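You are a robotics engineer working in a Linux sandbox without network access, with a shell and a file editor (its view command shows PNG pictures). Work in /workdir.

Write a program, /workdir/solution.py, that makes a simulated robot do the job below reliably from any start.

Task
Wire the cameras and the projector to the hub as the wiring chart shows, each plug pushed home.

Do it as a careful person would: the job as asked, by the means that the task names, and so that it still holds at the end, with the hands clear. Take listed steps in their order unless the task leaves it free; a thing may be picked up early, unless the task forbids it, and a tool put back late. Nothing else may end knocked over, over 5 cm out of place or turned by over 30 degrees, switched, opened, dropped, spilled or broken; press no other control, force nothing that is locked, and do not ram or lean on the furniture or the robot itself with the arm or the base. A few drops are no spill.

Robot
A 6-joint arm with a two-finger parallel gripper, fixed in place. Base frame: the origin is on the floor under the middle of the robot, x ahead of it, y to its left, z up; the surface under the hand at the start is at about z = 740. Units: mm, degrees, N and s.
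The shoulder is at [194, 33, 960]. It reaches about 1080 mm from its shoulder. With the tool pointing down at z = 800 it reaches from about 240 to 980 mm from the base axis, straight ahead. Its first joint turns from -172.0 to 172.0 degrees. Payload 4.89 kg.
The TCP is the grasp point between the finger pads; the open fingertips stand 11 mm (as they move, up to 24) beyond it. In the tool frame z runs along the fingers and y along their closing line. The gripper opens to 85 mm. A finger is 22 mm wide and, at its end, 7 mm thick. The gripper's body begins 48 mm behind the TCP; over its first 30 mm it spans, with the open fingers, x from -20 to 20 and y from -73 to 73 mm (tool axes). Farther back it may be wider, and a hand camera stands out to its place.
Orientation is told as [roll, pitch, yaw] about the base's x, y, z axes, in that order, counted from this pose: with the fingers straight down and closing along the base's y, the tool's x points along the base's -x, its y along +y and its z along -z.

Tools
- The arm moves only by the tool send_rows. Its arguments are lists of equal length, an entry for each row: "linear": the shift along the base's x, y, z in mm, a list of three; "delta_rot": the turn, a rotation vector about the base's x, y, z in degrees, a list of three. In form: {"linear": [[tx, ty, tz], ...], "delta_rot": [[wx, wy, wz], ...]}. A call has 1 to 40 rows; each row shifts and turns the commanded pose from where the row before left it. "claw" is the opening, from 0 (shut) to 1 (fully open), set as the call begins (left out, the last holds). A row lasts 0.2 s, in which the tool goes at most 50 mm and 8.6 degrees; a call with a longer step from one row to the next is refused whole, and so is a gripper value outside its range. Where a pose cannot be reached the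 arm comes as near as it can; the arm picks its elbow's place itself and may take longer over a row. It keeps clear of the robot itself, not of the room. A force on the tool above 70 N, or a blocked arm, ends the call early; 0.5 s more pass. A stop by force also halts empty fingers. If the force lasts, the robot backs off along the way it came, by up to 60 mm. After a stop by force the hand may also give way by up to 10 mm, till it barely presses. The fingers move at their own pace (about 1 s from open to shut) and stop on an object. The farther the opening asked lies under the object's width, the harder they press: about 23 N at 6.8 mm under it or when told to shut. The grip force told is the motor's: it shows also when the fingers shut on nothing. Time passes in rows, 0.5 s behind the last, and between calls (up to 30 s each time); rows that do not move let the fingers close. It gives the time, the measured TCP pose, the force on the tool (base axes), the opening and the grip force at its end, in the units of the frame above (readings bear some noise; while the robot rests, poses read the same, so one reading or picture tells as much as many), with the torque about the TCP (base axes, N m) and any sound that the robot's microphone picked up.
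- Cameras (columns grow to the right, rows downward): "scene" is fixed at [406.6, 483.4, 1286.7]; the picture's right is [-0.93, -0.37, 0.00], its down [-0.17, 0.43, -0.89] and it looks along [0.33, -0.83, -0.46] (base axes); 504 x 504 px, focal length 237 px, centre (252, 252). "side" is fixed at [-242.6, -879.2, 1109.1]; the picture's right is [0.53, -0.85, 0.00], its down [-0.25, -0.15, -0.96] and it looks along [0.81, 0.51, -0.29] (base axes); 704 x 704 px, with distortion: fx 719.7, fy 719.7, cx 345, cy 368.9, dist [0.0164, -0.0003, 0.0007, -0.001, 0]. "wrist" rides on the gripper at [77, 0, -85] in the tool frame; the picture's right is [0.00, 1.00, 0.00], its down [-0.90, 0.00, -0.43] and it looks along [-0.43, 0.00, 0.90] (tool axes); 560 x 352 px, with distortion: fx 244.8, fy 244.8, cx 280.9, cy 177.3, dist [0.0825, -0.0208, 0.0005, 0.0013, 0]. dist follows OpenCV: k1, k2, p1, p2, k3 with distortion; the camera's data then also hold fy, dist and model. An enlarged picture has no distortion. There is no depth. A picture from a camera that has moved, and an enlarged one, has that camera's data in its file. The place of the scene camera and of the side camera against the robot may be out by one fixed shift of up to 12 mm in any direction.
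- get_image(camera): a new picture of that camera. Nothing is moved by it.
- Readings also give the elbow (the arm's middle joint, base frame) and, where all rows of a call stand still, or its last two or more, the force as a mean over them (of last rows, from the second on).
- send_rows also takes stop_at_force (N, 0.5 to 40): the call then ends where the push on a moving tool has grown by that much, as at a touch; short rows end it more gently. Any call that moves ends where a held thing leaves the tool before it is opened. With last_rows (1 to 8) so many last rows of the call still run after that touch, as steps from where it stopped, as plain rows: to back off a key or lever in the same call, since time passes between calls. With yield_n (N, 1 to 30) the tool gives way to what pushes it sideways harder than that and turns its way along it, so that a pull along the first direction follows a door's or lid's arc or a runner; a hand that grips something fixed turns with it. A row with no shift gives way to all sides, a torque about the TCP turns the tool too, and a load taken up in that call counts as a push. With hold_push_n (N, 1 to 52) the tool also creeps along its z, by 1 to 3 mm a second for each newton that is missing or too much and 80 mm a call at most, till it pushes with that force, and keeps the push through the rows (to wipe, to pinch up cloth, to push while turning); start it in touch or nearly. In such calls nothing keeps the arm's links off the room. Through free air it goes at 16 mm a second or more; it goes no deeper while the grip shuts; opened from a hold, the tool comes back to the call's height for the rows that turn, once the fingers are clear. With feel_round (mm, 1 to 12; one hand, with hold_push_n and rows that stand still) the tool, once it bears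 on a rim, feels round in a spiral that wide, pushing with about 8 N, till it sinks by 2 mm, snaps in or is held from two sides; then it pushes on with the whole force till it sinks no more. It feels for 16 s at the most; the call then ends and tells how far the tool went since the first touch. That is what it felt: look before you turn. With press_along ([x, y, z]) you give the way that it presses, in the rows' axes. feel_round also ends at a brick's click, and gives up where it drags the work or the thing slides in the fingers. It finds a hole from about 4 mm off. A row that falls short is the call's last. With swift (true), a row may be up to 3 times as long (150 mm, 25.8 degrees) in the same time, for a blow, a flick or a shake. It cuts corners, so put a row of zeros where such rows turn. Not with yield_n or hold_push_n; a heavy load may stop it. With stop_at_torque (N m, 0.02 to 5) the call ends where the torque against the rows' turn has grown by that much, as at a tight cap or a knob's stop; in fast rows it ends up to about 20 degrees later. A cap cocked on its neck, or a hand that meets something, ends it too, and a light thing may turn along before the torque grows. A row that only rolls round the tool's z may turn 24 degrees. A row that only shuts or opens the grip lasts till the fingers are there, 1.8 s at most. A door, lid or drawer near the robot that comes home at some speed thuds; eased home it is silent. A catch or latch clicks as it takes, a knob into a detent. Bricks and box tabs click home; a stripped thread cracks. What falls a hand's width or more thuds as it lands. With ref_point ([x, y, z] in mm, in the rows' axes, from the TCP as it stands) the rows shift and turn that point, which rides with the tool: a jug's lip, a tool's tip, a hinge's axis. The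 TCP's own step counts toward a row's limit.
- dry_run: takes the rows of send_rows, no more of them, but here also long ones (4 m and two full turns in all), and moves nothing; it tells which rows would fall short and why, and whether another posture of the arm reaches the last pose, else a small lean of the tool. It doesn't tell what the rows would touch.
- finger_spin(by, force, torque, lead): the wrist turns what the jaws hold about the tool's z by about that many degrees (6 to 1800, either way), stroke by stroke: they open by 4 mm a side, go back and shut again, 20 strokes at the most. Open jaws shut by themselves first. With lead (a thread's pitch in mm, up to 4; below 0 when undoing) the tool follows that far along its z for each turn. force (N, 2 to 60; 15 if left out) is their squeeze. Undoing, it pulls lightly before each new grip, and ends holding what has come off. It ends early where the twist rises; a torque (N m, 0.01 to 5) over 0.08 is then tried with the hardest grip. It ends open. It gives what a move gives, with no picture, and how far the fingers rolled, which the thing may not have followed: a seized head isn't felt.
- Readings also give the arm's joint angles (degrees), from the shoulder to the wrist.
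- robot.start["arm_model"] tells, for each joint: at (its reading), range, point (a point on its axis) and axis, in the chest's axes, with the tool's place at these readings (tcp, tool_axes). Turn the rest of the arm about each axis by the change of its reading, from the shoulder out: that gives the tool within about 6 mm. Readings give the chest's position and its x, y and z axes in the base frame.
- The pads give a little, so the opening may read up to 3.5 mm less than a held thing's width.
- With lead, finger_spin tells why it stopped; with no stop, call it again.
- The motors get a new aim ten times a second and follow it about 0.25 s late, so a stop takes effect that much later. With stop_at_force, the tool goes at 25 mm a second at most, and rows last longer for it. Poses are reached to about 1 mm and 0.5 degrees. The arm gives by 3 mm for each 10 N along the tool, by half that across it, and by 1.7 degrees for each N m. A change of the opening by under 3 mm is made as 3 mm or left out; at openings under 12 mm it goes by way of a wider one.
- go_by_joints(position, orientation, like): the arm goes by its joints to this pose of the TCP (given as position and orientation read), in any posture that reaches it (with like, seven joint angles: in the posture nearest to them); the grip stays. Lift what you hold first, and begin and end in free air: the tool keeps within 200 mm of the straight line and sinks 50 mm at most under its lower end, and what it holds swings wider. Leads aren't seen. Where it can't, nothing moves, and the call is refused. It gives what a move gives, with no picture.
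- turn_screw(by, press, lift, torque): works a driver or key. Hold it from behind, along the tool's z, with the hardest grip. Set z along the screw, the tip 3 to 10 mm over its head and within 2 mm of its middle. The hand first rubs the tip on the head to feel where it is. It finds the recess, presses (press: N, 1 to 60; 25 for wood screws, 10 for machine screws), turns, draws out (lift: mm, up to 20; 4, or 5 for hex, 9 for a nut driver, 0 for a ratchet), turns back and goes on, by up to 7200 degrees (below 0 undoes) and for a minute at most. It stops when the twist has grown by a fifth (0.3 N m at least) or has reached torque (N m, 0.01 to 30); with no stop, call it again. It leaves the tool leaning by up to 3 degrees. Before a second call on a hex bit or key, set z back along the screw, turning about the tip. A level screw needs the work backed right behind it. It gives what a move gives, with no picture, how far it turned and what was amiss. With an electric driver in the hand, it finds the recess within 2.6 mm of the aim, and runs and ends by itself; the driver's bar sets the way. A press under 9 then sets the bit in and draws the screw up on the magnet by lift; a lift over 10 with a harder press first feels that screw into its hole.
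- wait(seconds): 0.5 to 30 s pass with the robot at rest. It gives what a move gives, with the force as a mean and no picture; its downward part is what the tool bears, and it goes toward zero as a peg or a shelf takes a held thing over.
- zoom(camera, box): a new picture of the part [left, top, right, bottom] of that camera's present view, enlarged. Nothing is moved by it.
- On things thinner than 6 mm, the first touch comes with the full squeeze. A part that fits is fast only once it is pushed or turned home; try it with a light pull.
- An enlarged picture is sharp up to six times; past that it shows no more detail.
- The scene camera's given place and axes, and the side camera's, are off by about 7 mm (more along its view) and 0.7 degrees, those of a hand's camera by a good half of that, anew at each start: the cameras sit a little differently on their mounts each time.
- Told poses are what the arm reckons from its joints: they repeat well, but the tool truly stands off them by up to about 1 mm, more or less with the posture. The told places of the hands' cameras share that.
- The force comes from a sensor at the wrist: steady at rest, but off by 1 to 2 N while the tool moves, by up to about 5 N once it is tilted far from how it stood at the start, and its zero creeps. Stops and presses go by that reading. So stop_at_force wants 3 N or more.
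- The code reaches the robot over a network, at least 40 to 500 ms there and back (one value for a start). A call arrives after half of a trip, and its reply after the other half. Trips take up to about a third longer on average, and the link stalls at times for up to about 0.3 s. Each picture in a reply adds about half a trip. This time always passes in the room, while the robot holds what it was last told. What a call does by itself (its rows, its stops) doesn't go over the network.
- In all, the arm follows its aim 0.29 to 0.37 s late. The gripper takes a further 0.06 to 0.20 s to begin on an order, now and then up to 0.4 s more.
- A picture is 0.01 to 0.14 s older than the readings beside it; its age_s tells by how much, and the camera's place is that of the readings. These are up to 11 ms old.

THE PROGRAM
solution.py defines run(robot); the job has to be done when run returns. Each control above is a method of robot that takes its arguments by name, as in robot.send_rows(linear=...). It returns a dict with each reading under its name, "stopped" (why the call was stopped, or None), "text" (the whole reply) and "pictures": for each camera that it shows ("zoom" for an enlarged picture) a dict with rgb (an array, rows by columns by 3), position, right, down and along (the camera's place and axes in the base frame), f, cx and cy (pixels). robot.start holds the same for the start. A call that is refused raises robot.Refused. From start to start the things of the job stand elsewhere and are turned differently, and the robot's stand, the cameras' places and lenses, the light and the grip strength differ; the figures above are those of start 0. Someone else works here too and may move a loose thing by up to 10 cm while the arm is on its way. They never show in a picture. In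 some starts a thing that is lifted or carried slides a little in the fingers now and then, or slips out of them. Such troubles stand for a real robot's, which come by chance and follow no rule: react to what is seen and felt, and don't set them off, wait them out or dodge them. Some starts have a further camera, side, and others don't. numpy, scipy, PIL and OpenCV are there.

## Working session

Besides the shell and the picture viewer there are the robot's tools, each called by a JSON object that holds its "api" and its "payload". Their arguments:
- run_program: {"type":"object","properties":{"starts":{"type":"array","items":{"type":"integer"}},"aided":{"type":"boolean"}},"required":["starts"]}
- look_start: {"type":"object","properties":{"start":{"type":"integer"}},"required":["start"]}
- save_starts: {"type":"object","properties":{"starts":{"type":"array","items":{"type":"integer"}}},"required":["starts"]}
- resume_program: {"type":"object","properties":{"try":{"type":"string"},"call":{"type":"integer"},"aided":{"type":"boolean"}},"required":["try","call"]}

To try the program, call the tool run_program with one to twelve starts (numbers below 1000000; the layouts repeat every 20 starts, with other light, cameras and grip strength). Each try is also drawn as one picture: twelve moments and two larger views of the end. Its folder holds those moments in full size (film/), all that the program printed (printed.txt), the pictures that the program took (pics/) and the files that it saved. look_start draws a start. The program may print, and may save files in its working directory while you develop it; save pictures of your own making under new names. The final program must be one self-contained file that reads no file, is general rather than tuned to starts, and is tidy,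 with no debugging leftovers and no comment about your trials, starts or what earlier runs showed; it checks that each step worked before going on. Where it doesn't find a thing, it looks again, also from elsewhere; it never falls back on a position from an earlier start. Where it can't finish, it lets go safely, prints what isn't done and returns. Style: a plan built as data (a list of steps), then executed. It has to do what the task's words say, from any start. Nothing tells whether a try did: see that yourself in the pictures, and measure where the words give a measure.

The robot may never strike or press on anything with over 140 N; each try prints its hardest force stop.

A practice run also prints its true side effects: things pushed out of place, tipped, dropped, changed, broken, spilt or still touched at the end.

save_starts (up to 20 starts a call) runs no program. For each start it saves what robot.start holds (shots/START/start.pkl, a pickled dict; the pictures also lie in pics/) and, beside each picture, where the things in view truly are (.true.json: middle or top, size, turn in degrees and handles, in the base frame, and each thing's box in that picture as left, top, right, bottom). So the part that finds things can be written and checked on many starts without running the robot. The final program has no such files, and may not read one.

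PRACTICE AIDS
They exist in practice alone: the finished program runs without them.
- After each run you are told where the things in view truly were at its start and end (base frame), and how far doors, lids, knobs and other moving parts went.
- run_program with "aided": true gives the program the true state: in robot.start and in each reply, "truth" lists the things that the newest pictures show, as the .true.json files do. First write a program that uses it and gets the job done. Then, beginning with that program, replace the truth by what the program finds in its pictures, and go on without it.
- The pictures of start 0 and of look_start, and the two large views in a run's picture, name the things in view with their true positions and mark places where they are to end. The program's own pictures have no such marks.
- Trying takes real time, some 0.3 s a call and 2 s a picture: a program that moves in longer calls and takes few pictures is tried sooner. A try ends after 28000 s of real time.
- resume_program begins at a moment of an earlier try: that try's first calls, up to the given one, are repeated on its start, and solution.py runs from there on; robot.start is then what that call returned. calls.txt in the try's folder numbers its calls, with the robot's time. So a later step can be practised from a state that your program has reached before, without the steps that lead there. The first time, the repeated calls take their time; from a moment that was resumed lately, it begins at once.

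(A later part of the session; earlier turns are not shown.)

View /workdir/pics/all_side_0.png

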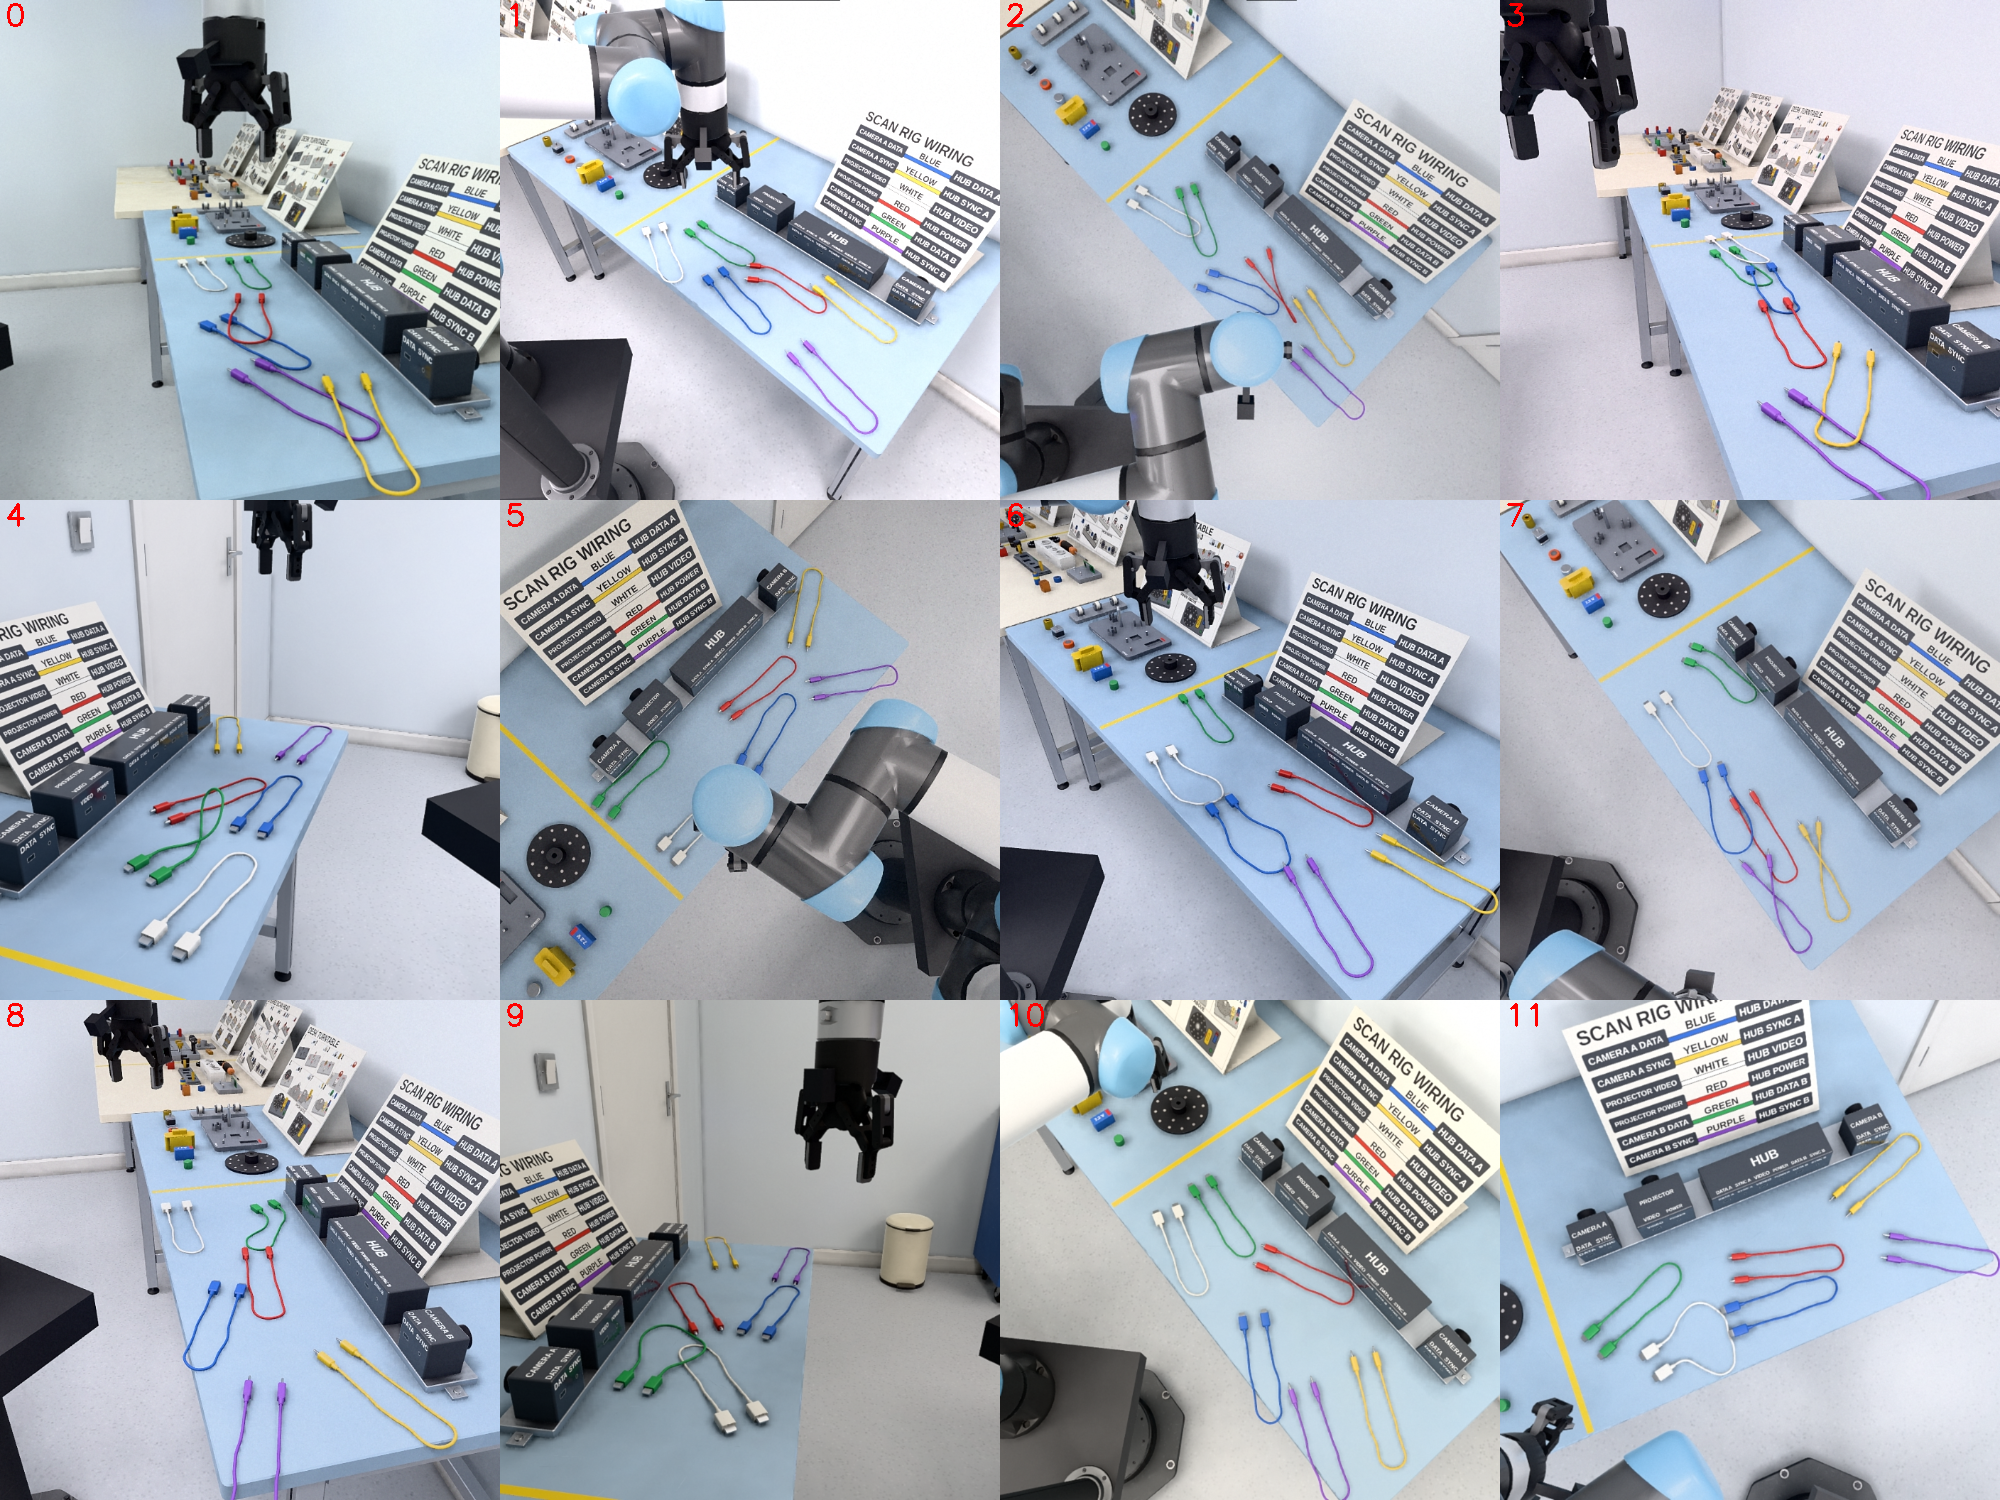

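View /workdir/pics/all_side_1.png

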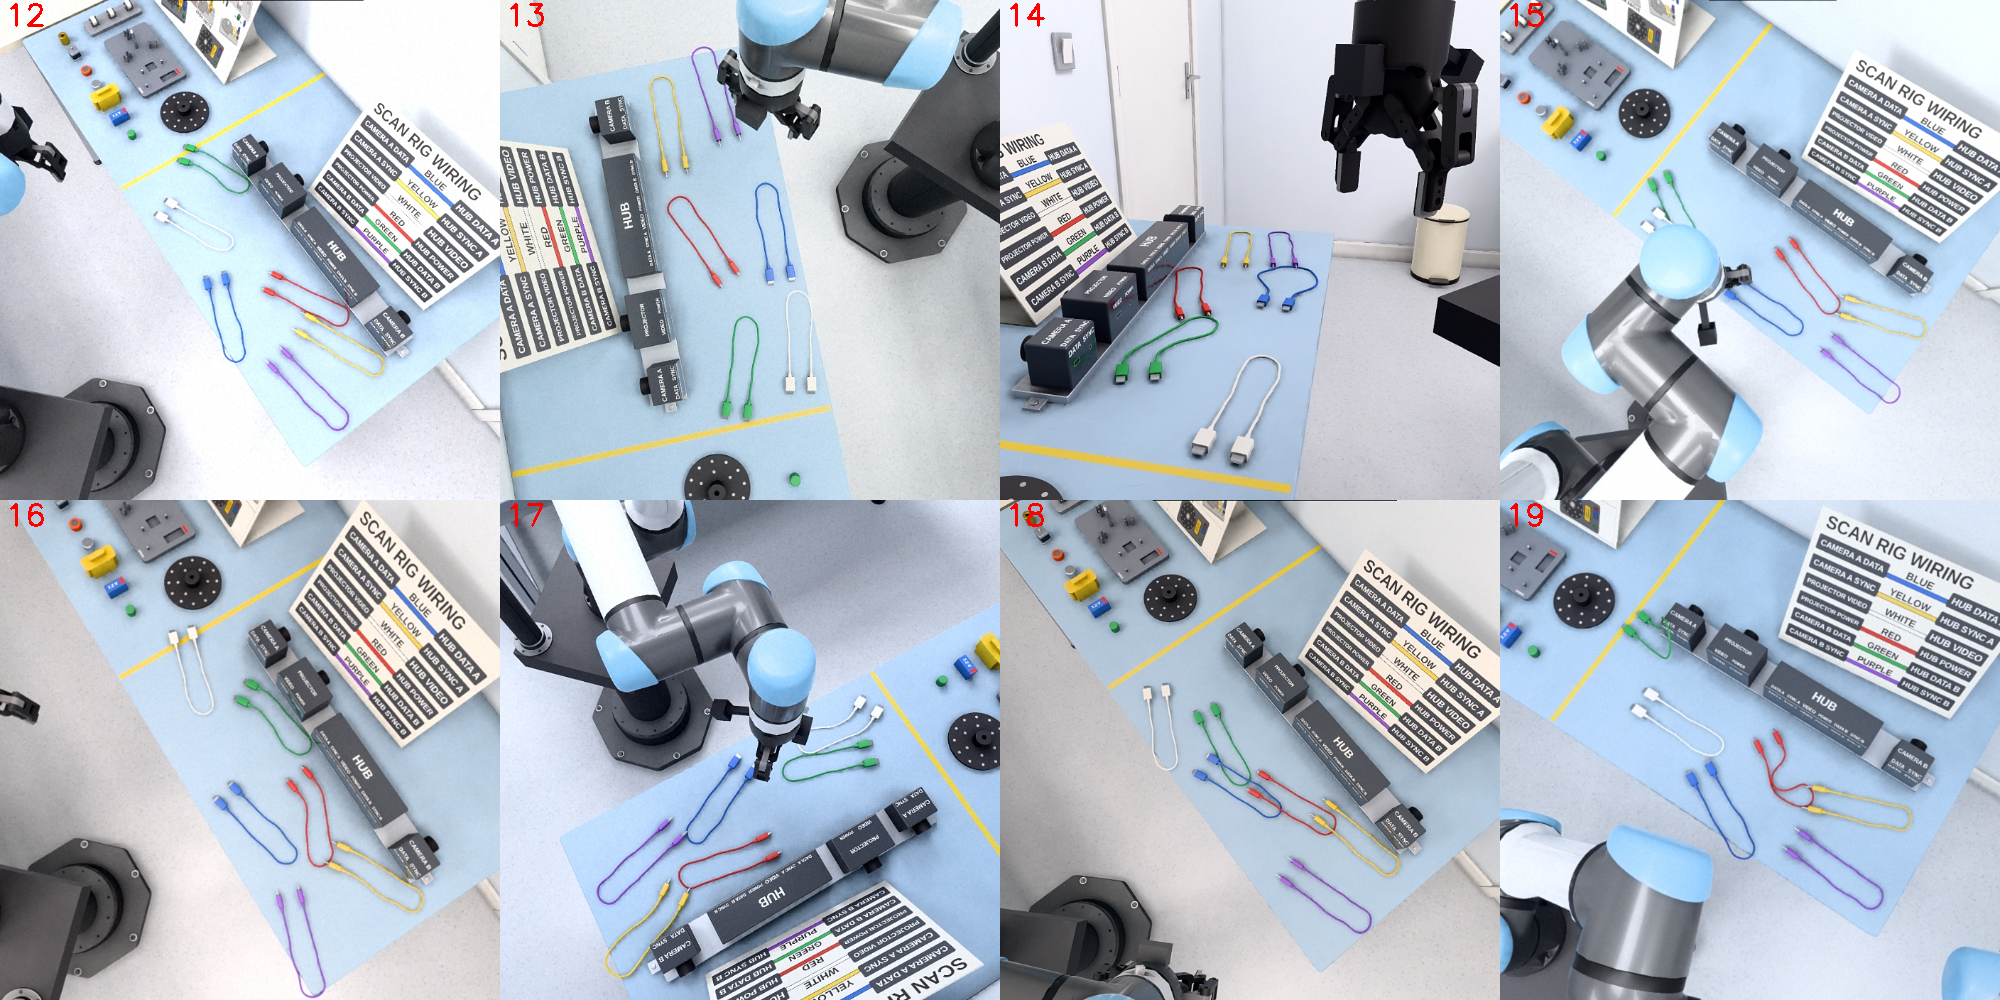

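View /workdir/pics/all_wrist_0.png

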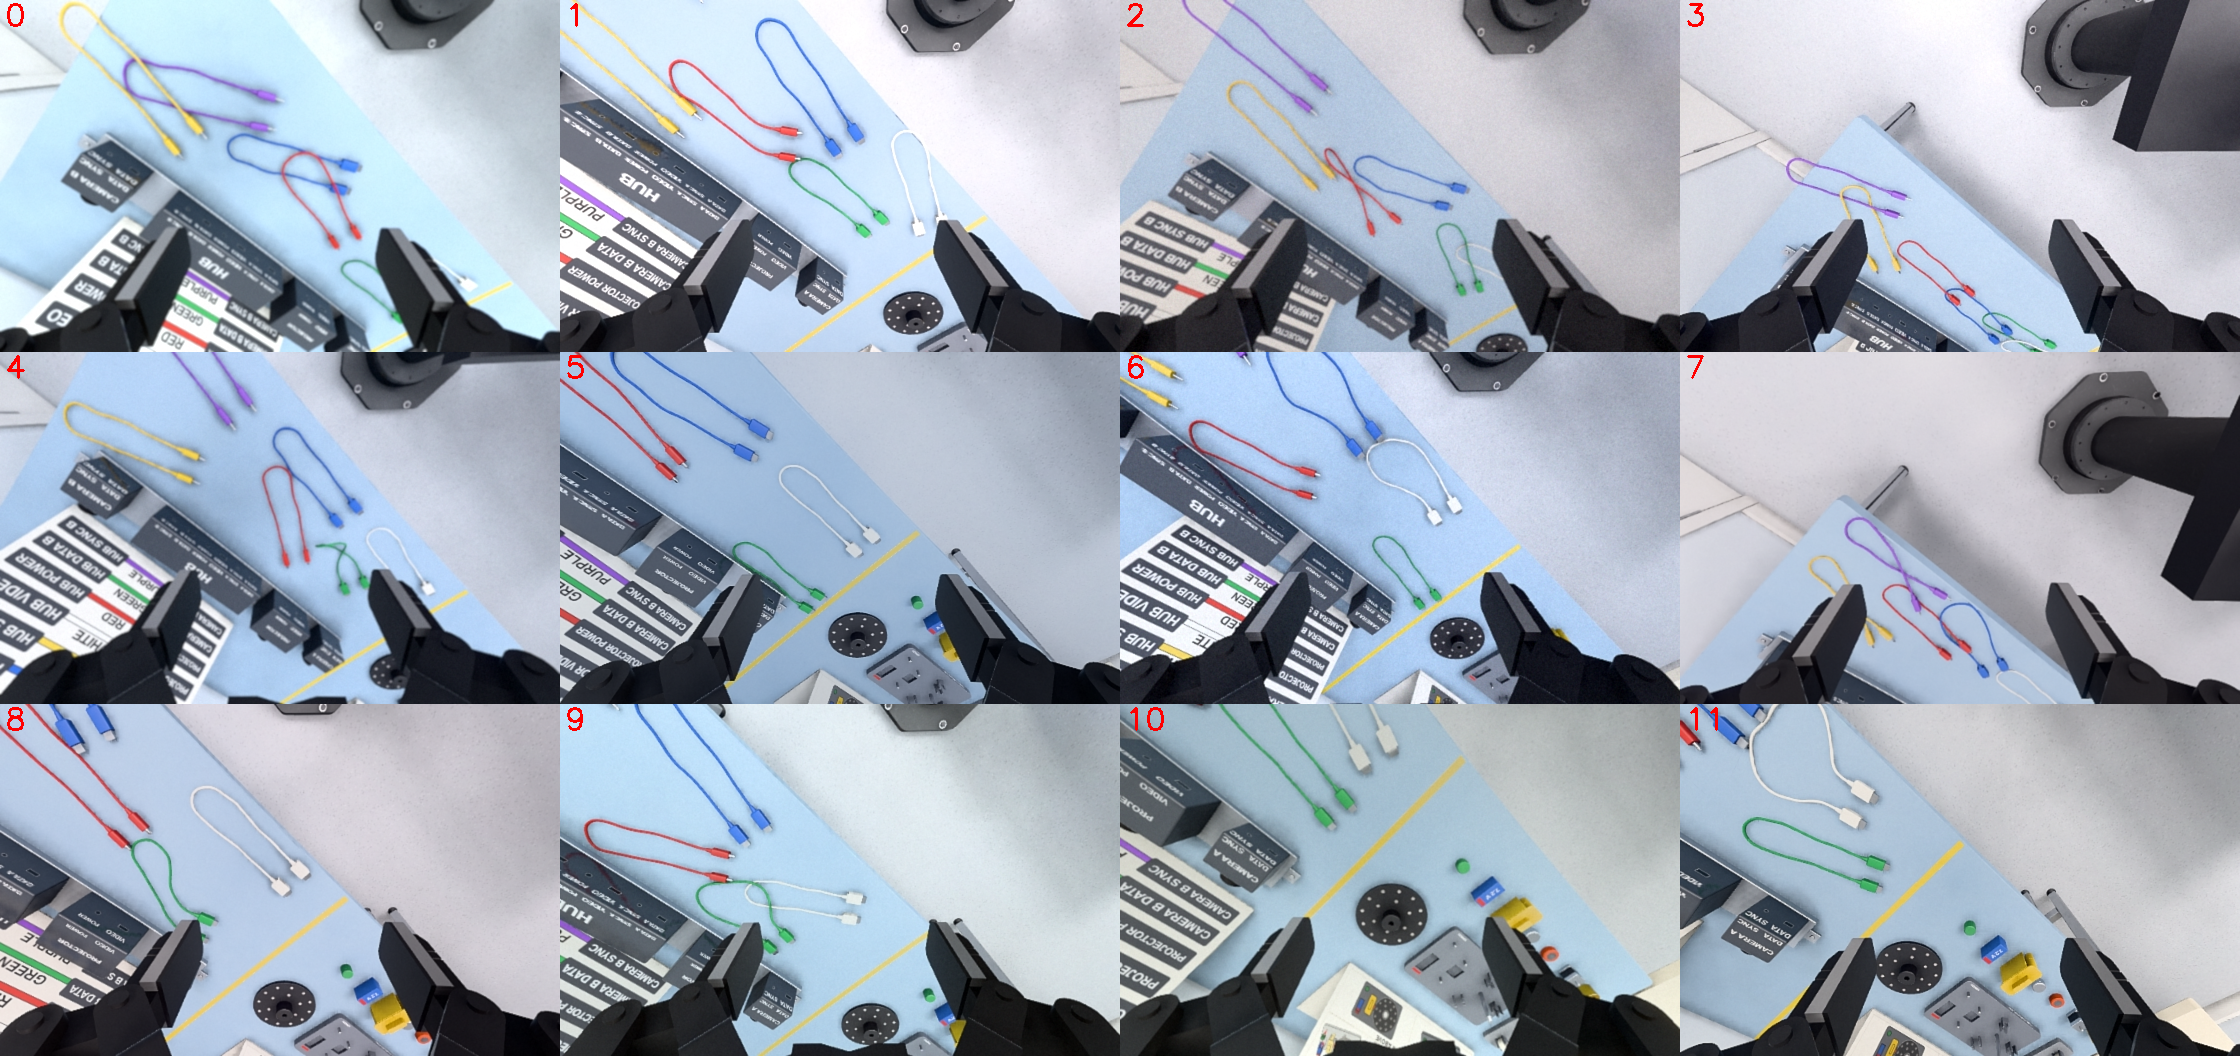

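```bash
cd /workdir; python3 -c "
import json,glob
names=set()
for s in range(20):
    T={}
    for f in glob.glob(f'shots/{s}/pics/*.true.json'):
        for t in json.load(open(f))['things']:
            names.add(t['name'])
            T[(t['name'],tuple(t['centre']))]=t
    print('start',s)
    print('   ','; '.join(f\"{k[0][:3]} {int(k[1][0])},{int(k[1][1])},{int(k[1][2])} y{int(t['yaw'])} t{t.get('tilt')}\" for k,t in sorted(T.items()) if 'plug' in k[0]))
print(names)
"
```

```text
start 0
    blu 408,-395,745 y-16 t90; blu 452,-408,745 y-16 t90; gre 744,-215,745 y-44 t90; gre 777,-246,745 y-44 t90; red 545,-366,746 y-59 t90; red 568,-405,746 y-59 t90; whi 667,-132,746 y-37 t90; whi 704,-160,746 y-37 t90; yel 342,-640,745 y-53 t90; yel 377,-681,745 y-59 t90
start 1
    blu 356,-372,745 y-55 t90; blu 382,-409,745 y-55 t90; gre 526,-317,745 y-46 t90; gre 558,-350,745 y-46 t90; red 354,-482,746 y-9 t90; red 400,-489,746 y-9 t90; whi 532,-199,746 y-69 t90; whi 549,-242,746 y-69 t90; yel 319,-635,745 y-50 t90; yel 349,-670,745 y-50 t90
start 2
    blu 463,-355,745 y-17 t90; blu 504,-385,745 y-14 t90; gre 730,-280,746 y-68 t88; gre 744,-321,745 y-65 t90; red 535,-481,746 y169 t90; red 562,-533,746 y-49 t90; whi 695,-155,746 y-28 t90; whi 735,-176,746 y-28 t90; yel 429,-606,745 y-55 t90; yel 456,-644,745 y-55 t90
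start 3
    blu 666,-363,746 y-53 t88; blu 702,-394,745 y-49 t90; gre 718,-246,745 y-37 t90; gre 757,-275,745 y-35 t90; red 529,-460,746 y-49 t90; red 559,-495,746 y-49 t90; whi 796,-186,746 y-33 t90; whi 837,-208,746 y-33 t90; yel 450,-675,745 y-75 t90; yel 450,-625,745 y-76 t90
start 4
    blu 386,-318,745 y-48 t90; blu 416,-353,745 y-49 t90; gre 570,-275,745 y-66 t90; gre 589,-317,745 y-66 t90; red 500,-408,746 y-78 t90; red 510,-453,746 y-78 t90; whi 584,-135,746 y-53 t90; whi 612,-171,746 y-53 t90; yel 288,-621,745 y-24 t90; yel 330,-639,745 y-24 t90
start 5
    blu 482,-319,745 y-31 t90; blu 518,-349,745 y-28 t90; gre 815,-243,745 y-37 t90; gre 852,-271,745 y-37 t90; red 525,-458,746 y-57 t90; red 550,-481,746 y-53 t90; whi 670,-133,746 y-46 t90; whi 702,-166,746 y-46 t90; yel 337,-635,745 y-15 t90; yel 381,-647,745 y-15 t90
start 6
    blu 329,-382,746 y-51 t90; blu 358,-417,745 y-51 t90; gre 692,-251,745 y-56 t90; gre 718,-289,745 y-56 t90; red 402,-507,746 y-17 t90; red 446,-520,746 y-17 t90; whi 465,-228,746 y-56 t90; whi 491,-266,746 y-56 t90; yel 252,-696,745 y-30 t90; yel 292,-718,745 y-30 t90
start 7
    blu 386,-482,745 y-63 t90; blu 407,-523,745 y-63 t90; gre 678,-399,745 y-14 t90; gre 722,-410,745 y-14 t90; red 332,-563,746 y-52 t90; red 353,-605,746 y-50 t90; whi 538,-327,746 y-45 t90; whi 571,-360,746 y-45 t90; yel 296,-720,745 y126 t90; yel 305,-753,746 y99 t92
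start 8
    blu 336,-322,745 y-70 t90; blu 351,-366,745 y-70 t90; gre 641,-230,745 y-29 t90; gre 682,-252,745 y-29 t90; red 463,-308,746 y-54 t90; red 490,-345,746 y-54 t90; whi 539,-60,746 y-45 t90; whi 572,-92,746 y-44 t90; yel 268,-562,745 y-23 t90; yel 310,-580,745 y-23 t90
start 9
    blu 408,-457,745 y-58 t90; blu 432,-496,745 y-58 t90; gre 637,-439,745 y-53 t90; gre 664,-476,745 y-53 t90; red 464,-531,746 y-16 t90; red 509,-543,746 y-16 t90; whi 552,-305,746 y-11 t90; whi 597,-313,746 y-11 t90; yel 280,-741,745 y-25 t90; yel 322,-761,745 y-25 t90
start 10
    blu 253,-402,745 y-74 t90; blu 265,-446,745 y-74 t90; gre 545,-257,745 y-52 t90; gre 573,-293,745 y-52 t90; red 380,-429,746 y-17 t90; red 424,-443,746 y-17 t90; whi 466,-189,746 y-61 t90; whi 489,-229,746 y-61 t90; yel 198,-632,745 y-72 t90; yel 212,-676,745 y-72 t90
start 11
    blu 382,-417,746 y-49 t90; blu 413,-451,745 y-49 t90; gre 596,-293,745 y-23 t90; gre 638,-311,745 y-23 t90; red 417,-507,746 y-61 t90; red 439,-547,746 y-61 t90; whi 483,-294,746 y-33 t90; whi 521,-320,746 y-33 t90; yel 264,-723,745 y-25 t90; yel 305,-742,745 y-25 t90
start 12
    blu 483,-363,745 y-64 t90; blu 503,-404,745 y-64 t90; gre 814,-227,745 y-8 t90; gre 859,-233,745 y-8 t90; red 492,-516,746 y-15 t90; red 536,-528,746 y-15 t90; whi 638,-207,746 y-20 t90; whi 682,-223,746 y-20 t90; yel 405,-607,745 y-20 t90; yel 448,-623,745 y-20 t90
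start 13
    blu 505,-240,745 y-47 t90; blu 537,-273,745 y-47 t90; gre 806,-153,745 y-64 t90; gre 826,-194,745 y-64 t90; red 566,-347,746 y-22 t90; red 609,-364,746 y-22 t90; whi 682,-71,746 y-56 t90; whi 708,-109,746 y-56 t90; yel 433,-563,745 y-46 t90; yel 465,-596,745 y-46 t90
start 14
    blu 309,-408,745 y-51 t90; blu 338,-444,745 y-51 t90; gre 590,-349,745 y-27 t90; gre 631,-370,745 y-27 t90; red 441,-468,746 y-16 t90; red 485,-481,746 y-16 t90; whi 574,-150,746 y-51 t90; whi 604,-186,746 y-51 t90; yel 269,-605,745 y-37 t90; yel 306,-632,745 y-37 t90
start 15
    blu 456,-285,745 y-41 t90; blu 491,-315,745 y-41 t90; gre 770,-119,745 y-71 t90; gre 785,-162,745 y-71 t90; red 542,-426,746 y-61 t90; red 564,-466,746 y-61 t90; whi 658,-95,746 y-46 t90; whi 690,-128,746 y-46 t90; yel 365,-564,745 y-24 t90; yel 407,-582,745 y-24 t90
start 16
    blu 395,-449,745 y-32 t90; blu 434,-474,745 y-32 t90; gre 637,-444,745 y-16 t90; gre 681,-457,745 y-16 t90; red 469,-595,746 y-38 t90; red 505,-623,746 y-38 t90; whi 752,-250,746 y-62 t90; whi 774,-291,746 y-62 t90; yel 317,-718,746 y-12 t90; yel 362,-728,745 y-12 t90
start 17
    blu 445,-320,745 y-18 t90; blu 488,-334,745 y-18 t90; gre 721,-197,745 y-62 t90; gre 743,-237,745 y-62 t90; red 552,-467,746 y-48 t90; red 583,-501,746 y-48 t90; whi 691,-98,746 y-18 t90; whi 735,-112,746 y-18 t90; yel 381,-626,745 y-10 t90; yel 426,-635,746 y-10 t90
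start 18
    blu 511,-412,745 y-22 t90; blu 554,-436,748 y-25 t86; gre 652,-385,745 y-55 t90; gre 679,-423,745 y-56 t90; red 485,-542,746 y-24 t88; red 530,-560,746 y-24 t90; whi 697,-250,746 y-73 t90; whi 711,-294,746 y-73 t90; yel 442,-697,746 y-31 t89; yel 481,-720,745 y-31 t90
start 19
    blu 298,-355,745 y-72 t90; blu 312,-399,745 y-72 t90; gre 665,-279,745 y-54 t90; gre 693,-316,745 y-54 t90; red 340,-509,746 y-76 t90; red 351,-553,746 y-76 t90; whi 471,-270,746 y-45 t90; whi 503,-303,746 y-45 t90; yel 183,-593,745 y-25 t90; yel 225,-612,746 y-25 t90
{'blue lead', 'green plug', 'purple lead', 'green lead', 'yellow plug', 'white lead', 'red plug', 'blue plug', 'white plug', 'red lead', 'yellow lead'}
```

View /workdir/pics/all_scene_0.png

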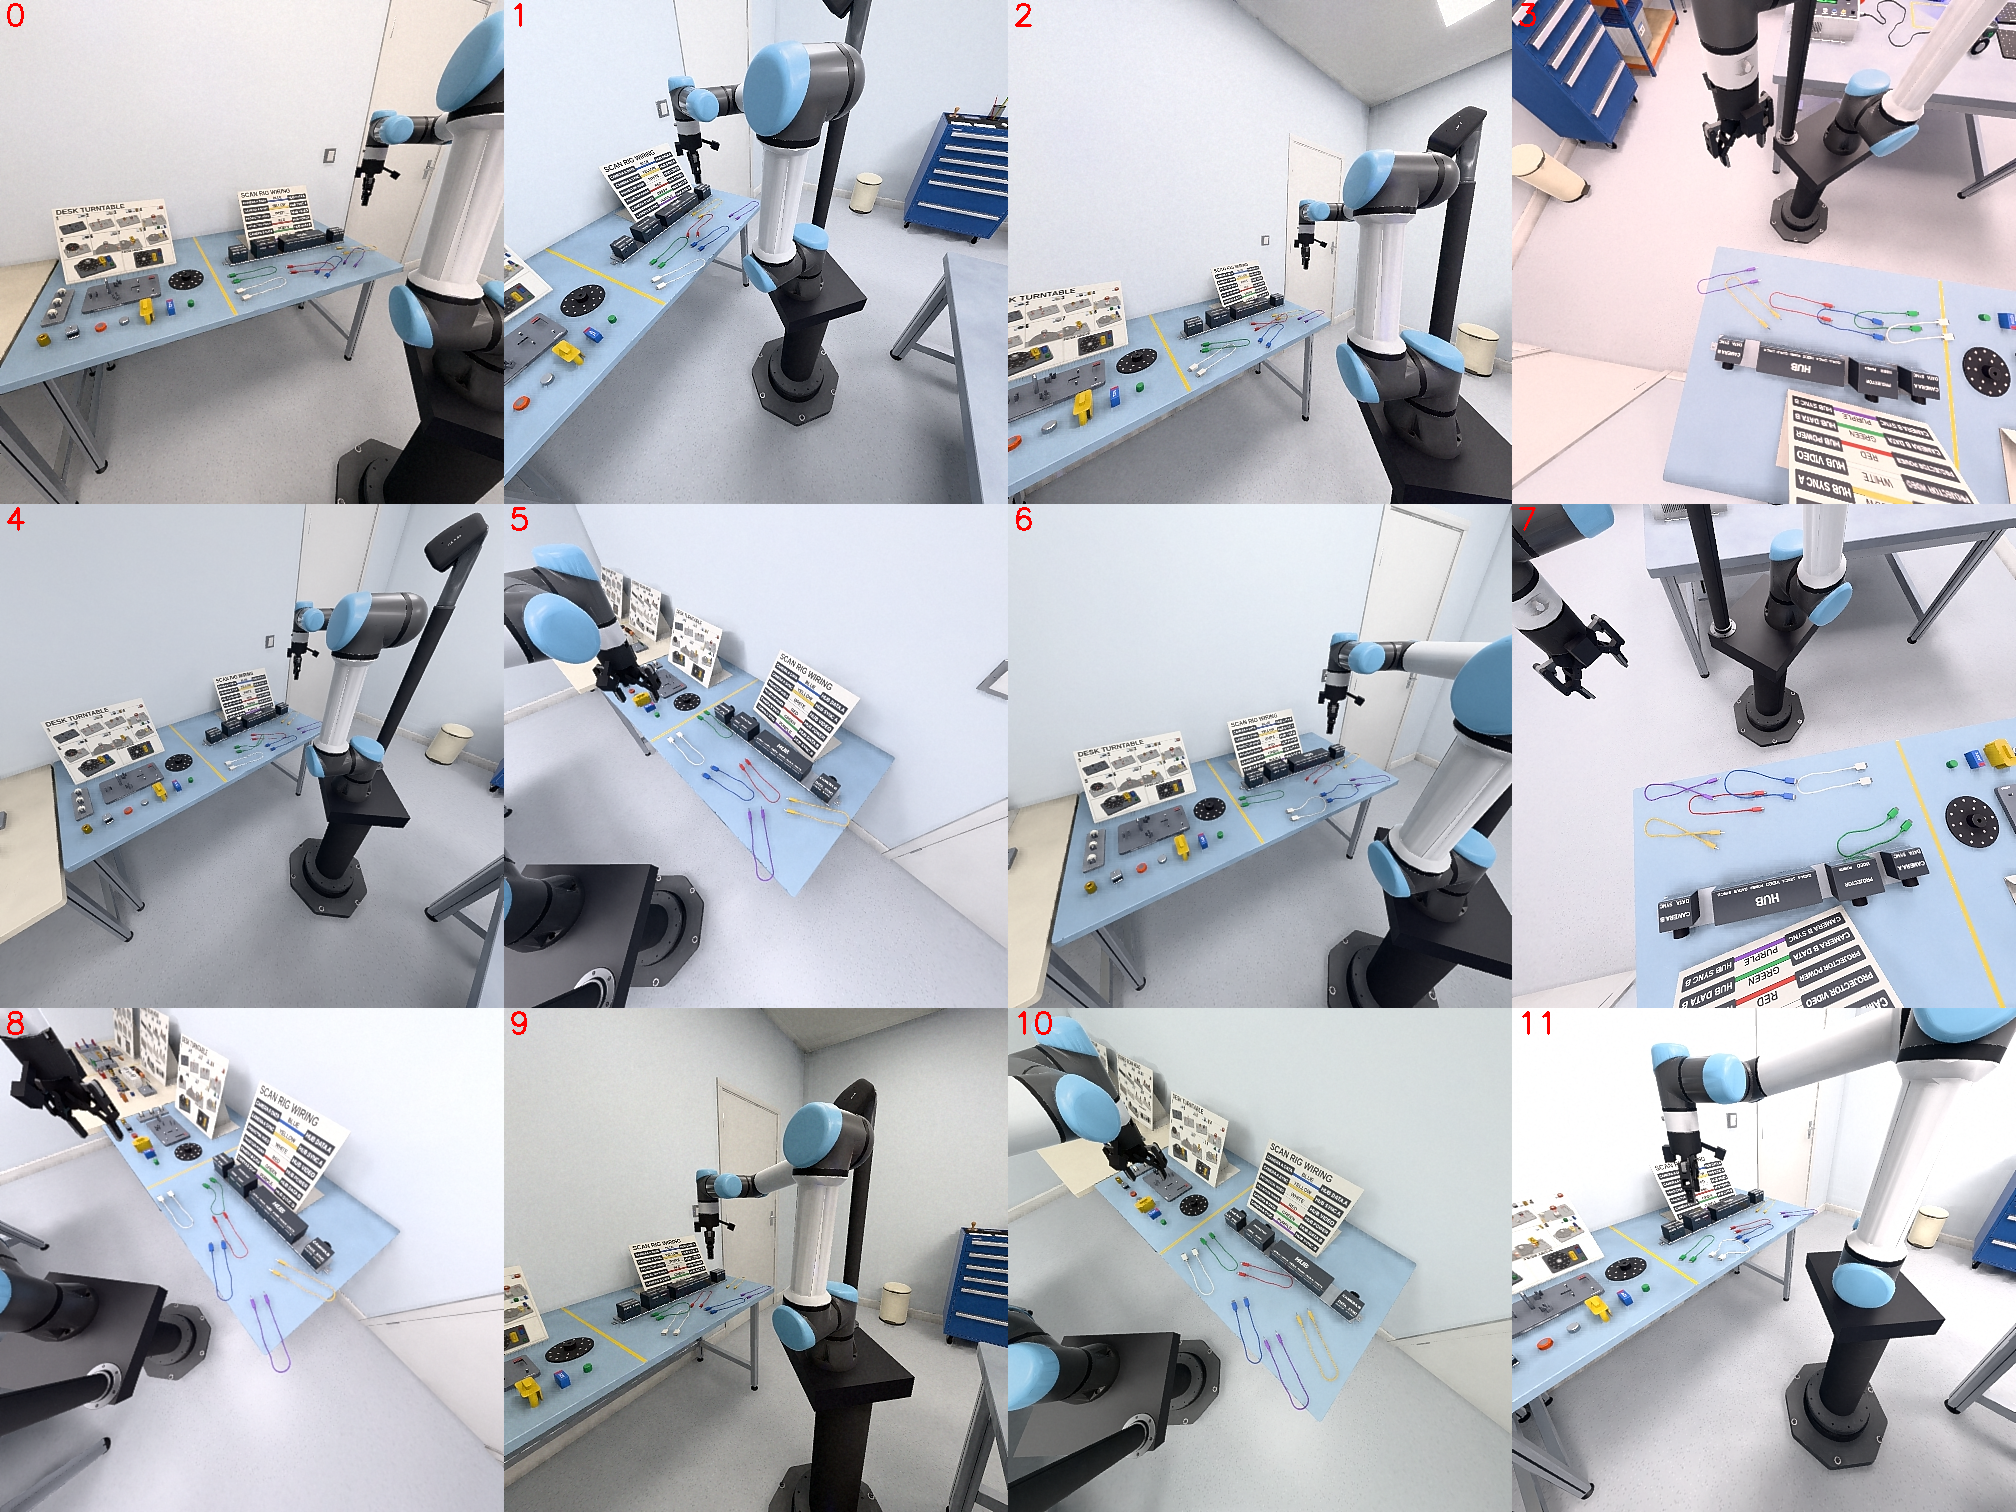

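```bash
mkdir -p /workdir/dev && cd /workdir && cat > dev/base.py <<'EOF'
import numpy as np, cv2, pickle, time
from scipy.spatial.transform import Rotation as Rot
R0 = np.diag([-1.0, 1.0, -1.0])
def rot_of(rpy):
    return Rot.from_euler('xyz', rpy, degrees=True).as_matrix() @ R0
class Arm:
    def __init__(s, robot):
        s.r = robot; s.last = robot.start
        s.p = np.array(s.last['position'], float); s.R = rot_of(s.last['orientation']); s.n=0; s.log=[]
    def go(s, p, rpy=None, step=45, **kw):
        p = np.array(p, float); R = s.R if rpy is None else rot_of(rpy)
        d = p - s.p; w = Rot.from_matrix(R @ s.R.T).as_rotvec(degrees=True)
        n = int(max(1, np.ceil(np.linalg.norm(d)/step), np.ceil(np.linalg.norm(w)/8)))
        t=time.time()
        s.last = s.r.send_rows(linear=[list(d/n)]*n, delta_rot=[list(w/n)]*n, **kw)
        s.p, s.R = p, R
        if s.last['stopped']:
            s.p = np.array(s.last['position'], float); s.R = rot_of(s.last['orientation'])
        print('go', np.round(p,1), rpy, '->', s.last['position'], s.last['orientation'], s.last['contact_force'], s.last['grip_width'], s.last['stopped'], s.last['joint angles'], 't', s.last['time_s'], list(s.last['pictures']), round(time.time()-t,1))
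        return s.last
    def pic(s, name, box=None, cam='wrist'):
        t=time.time()
        r = s.r.get_image(camera=cam) if box is None else s.r.zoom(camera=cam, box=box)
        p = dict(list(r['pictures'].values())[0])
        p['tcp']=s.last['position']; p['rpy']=s.last['orientation']
        print('pic', name, p['rgb'].shape, {k:v for k,v in p.items() if k in('f','cx','cy','position')}, round(time.time()-t,1))
        pickle.dump(p, open(name+'.pkl','wb')); cv2.imwrite(name+'.png', p['rgb'][:,:,::-1])
        return r
EOF
cat > dev/geo.py <<'EOF'
import numpy as np, cv2, pickle, json, glob
def K(p): return np.array([[p['f'],0,p['cx']],[0,p.get('fy',p['f']),p['cy']],[0,0,1.]])
def A(p): return np.array([p['right'],p['down'],p['along']],float)
def rays(p,uv):
    uv=np.array(uv,float).reshape(-1,1,2)
    n=cv2.undistortPoints(uv,K(p),np.array(p.get('dist',np.zeros(5)),float)).reshape(-1,2)
    return np.c_[n,np.ones(len(n))]@A(p)
def onz(p,uv,z):
    r=rays(p,uv); o=np.array(p['position'],float)
    return o+r*((z-o[2])/r[:,2])[:,None]
def proj(p,X):
    c=(np.array(X,float).reshape(-1,3)-np.array(p['position'],float))@A(p).T
    return cv2.projectPoints(c,np.zeros(3),np.zeros(3),K(p),np.array(p.get('dist',np.zeros(5)),float))[0].reshape(-1,2)
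def tri(ps,uvs):
    M=np.zeros((3,3));b=np.zeros(3)
    for p,uv in zip(ps,uvs):
        r=rays(p,[uv])[0];r/=np.linalg.norm(r);P=np.eye(3)-np.outer(r,r);M+=P;b+=P@np.array(p['position'],float)
    return np.linalg.solve(M,b)
EOF
python3 -c "
import sys; sys.path.insert(0,'dev')
from geo import *
d=pickle.load(open('shots/0/start.pkl','rb'))
p=d['pictures']['side']
print(onz(p,[(563,548),(612,570),(540,500),(452,418)],748))
p=d['pictures']['wrist']
print(onz(p,[(107,135),(150,167),(175,187),(290,268)],748))
"
```

```text
[[ 377.4935333  -734.97741993  748.        ]
 [ 363.75235326 -782.5545046   748.        ]
 [ 461.6396671  -686.54913612  748.        ]
 [ 638.85379288 -505.74841686  748.        ]]
[[ 357.07189746 -775.62902081  748.        ]
 [ 411.16005066 -723.49952714  748.        ]
 [ 449.16143742 -689.67174074  748.        ]
 [ 640.42363699 -484.98319628  748.        ]]
```

```bash
cd /workdir && cat dev/base.py > solution.py && cat >> solution.py <<'EOF'
def run(robot):
    a = Arm(robot)
    yaw=-44.
    n=np.array([np.cos(np.radians(yaw)),np.sin(np.radians(yaw)),0]); l=np.array([-n[1],n[0],0])
    c=np.array([545,-587,0.])
    a.go(c-60*n+[0,0,980],[0,0,yaw], claw=1.0)
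    r=a.pic('over'); print(r['text'])
    for i,s in enumerate([-240,-70,70,200,290]):
        a.go(c+s*l-70*n+[0,0,830],[0,0,yaw])
        a.pic(f'f{i}')
        r=a.pic(f'z{i}',[160,100,400,260])
    print(r['text'])
    a.go([667,-132,900],[0,0,53])
    a.go([667,-132,800],[0,0,53]); a.pic('w'); a.pic('wz',[200,150,360,290])
    a.go([667+30,-132+40,830],[0,0,-100]); a.pic('w2'); a.pic('w2z',[160,100,400,300])
EOF
```

```text
(no output)
```

{"api": "run_program", "payload": {"starts": [0], "aided": true}}

```text
start 0: the program ran to its end; ended at 24 s after 24 calls; force stops 0; side effects: none; picture: runs/002_start0/film.png
truly, at the start (base frame, mm): blue lead middle [397.0, -511.0, 743.0]; blue plug middle [408.0, -395.0, 745.0], turned -16.0 degrees; blue plug middle [452.0, -408.0, 745.0], turned -16.0 degrees; yellow lead middle [264.0, -729.0, 743.0]; yellow plug middle [342.0, -640.0, 745.0], turned -53.0 degrees; yellow plug middle [377.0, -681.0, 745.0], turned -59.0 degrees; white lead middle [616.0, -237.0, 743.0]; white plug middle [667.0, -132.0, 746.0], turned -37.0 degrees; white plug middle [704.0, -160.0, 746.0], turned -37.0 degrees; red lead middle [459.0, -445.0, 747.0]; red plug middle [545.0, -366.0, 746.0], turned -59.0 degrees; red plug middle [568.0, -405.0, 746.0], turned -59.0 degrees; green lead middle [681.0, -313.0, 743.0]; green plug middle [744.0, -215.0, 745.0], turned -44.0 degrees; green plug middle [777.0, -246.0, 745.0], turned -44.0 degrees; purple lead middle [291.0, -647.0, 743.0]
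truly, at the end (base frame, mm): blue lead middle [397.0, -511.0, 743.0]; blue plug middle [408.0, -395.0, 745.0], turned -16.0 degrees; blue plug middle [452.0, -408.0, 745.0], turned -16.0 degrees; yellow lead middle [264.0, -729.0, 743.0]; yellow plug middle [342.0, -640.0, 745.0], turned -53.0 degrees; yellow plug middle [377.0, -681.0, 745.0], turned -59.0 degrees; white lead middle [616.0, -237.0, 743.0]; white plug middle [667.0, -132.0, 746.0], turned -37.0 degrees; white plug middle [704.0, -160.0, 746.0], turned -37.0 degrees; red lead middle [459.0, -445.0, 747.0]; red plug middle [545.0, -366.0, 746.0], turned -59.0 degrees; red plug middle [568.0, -405.0, 746.0], turned -59.0 degrees; green lead middle [681.0, -313.0, 743.0]; green plug middle [744.0, -215.0, 745.0], turned -44.0 degrees; green plug middle [777.0, -246.0, 745.0], turned -44.0 degrees; purple lead middle [291.0, -647.0, 743.0]
830. ] [0, 0, -44.0] -> [445.7, -588.7, 830.2] [-0.1, 0.1, -43.9] [0.4, -0.3, 0.0] 85.3 None [-67.7, 38.8, 0.0, 85.1, 123.9, 90.2, -23.8] t 6.2 [] 0.7
pic f1 (352, 560, 3) {'position': array([ 390.5, -535.4,  914.9]), 'f': 244.8, 'cx': 280.9, 'cy': 177.3} 0.5
pic z1 (350, 560, 3) {'position': array([ 390.3, -535.6,  914.8]), 'f': 540.2, 'cx': 282.3, 'cy': 169.1} 0.4
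go [ 543.3 -488.   830. ] [0, 0, -44.0] -> [543.2, -487.9, 830.2] [-0.1, 0.2, -43.9] [0.0, -0.2, -0.4] 85.3 None [-56.5, 36.9, 0.0, 88.6, 125.4, 90.1, -12.6] t 8.1 [] 0.7
pic f2 (352, 560, 3) {'position': array([ 488. , -434.2,  914.8]), 'f': 244.8, 'cx': 280.9, 'cy': 177.3} 0.6
pic z2 (350, 560, 3) {'position': array([ 487.8, -434.3,  914.8]), 'f': 540.2, 'cx': 282.3, 'cy': 169.1} 0.4
go [ 633.6 -394.5  830. ] [0, 0, -44.0] -> [633.7, -394.6, 829.7] [0.0, 0.2, -43.8] [0.6, -0.8, -0.3] 85.3 None [-45.6, 38.0, 0.0, 86.7, 124.5, 90.0, -1.8] t 10.7 [] 1.3
pic f3 (352, 560, 3) {'position': array([ 578. , -340.9,  914.5]), 'f': 244.8, 'cx': 280.9, 'cy': 177.3} 0.6
pic z3 (350, 560, 3) {'position': array([ 578. , -340.9,  914.5]), 'f': 540.2, 'cx': 282.3, 'cy': 169.1} 0.4
go [ 696.1 -329.8  830. ] [0, 0, -44.0] -> [695.0, -330.5, 829.9] [-0.1, 0.2, -43.9] [0.2, -0.8, -0.1] 85.3 None [-38.3, 40.3, 0.0, 82.5, 122.5, 90.1, 5.6] t 12.4 [] 0.6
pic f4 (352, 560, 3) {'position': array([ 639.8, -277.1,  914.8]), 'f': 244.8, 'cx': 280.9, 'cy': 177.3} 0.6
pic z4 (350, 560, 3) {'position': array([ 639.7, -277.3,  914.8]), 'f': 540.2, 'cx': 282.3, 'cy': 169.1} 0.4
2.21 times; it has an f, cx and cy of its own
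go [ 667. -132.  900.] [0, 0, 53] -> [667.4, -132.6, 900.3] [-0.2, 0.0, 53.0] [0.1, -0.8, 0.0] 85.3 None [-24.8, 24.0, 0.0, 97.7, 121.9, 90.0, -77.8] t 17.0 [] 1.8
go [ 667. -132.  800.] [0, 0, 53] -> [667.8, -132.5, 799.6] [-0.1, 0.0, 53.0] [0.3, -0.5, 0.0] 85.3 None [-24.7, 32.6, 0.0, 102.2, 134.9, 90.0, -77.7] t 18.3 [] 0.5
pic w (352, 560, 3) {'position': array([ 621.3, -193.3,  884.5]), 'f': 244.8, 'cx': 280.9, 'cy': 177.3} 0.6
pic wz (350, 560, 3) {'position': array([ 621.2, -193.3,  884.5]), 'f': 620.5, 'cx': 282.4, 'cy': 69.0} 0.4
go [697. -92. 830.] [0, 0, -100] -> [697.8, -91.8, 830.1] [0.1, 0.0, -100.0] [0.2, -0.8, 0.0] 85.3 None [-20.2, 32.2, 0.0, 97.1, 129.4, 90.0, 79.8] t 23.4 [] 2.2
pic w2 (352, 560, 3) {'position': array([710.4, -16.2, 914.7]), 'f': 244.8, 'cx': 280.9, 'cy': 177.3} 0.6
pic w2z (350, 560, 3) {'position': array([710.3, -16.4, 914.8]), 'f': 434.8, 'cx': 281.8, 'cy': 136.2} 0.4
```

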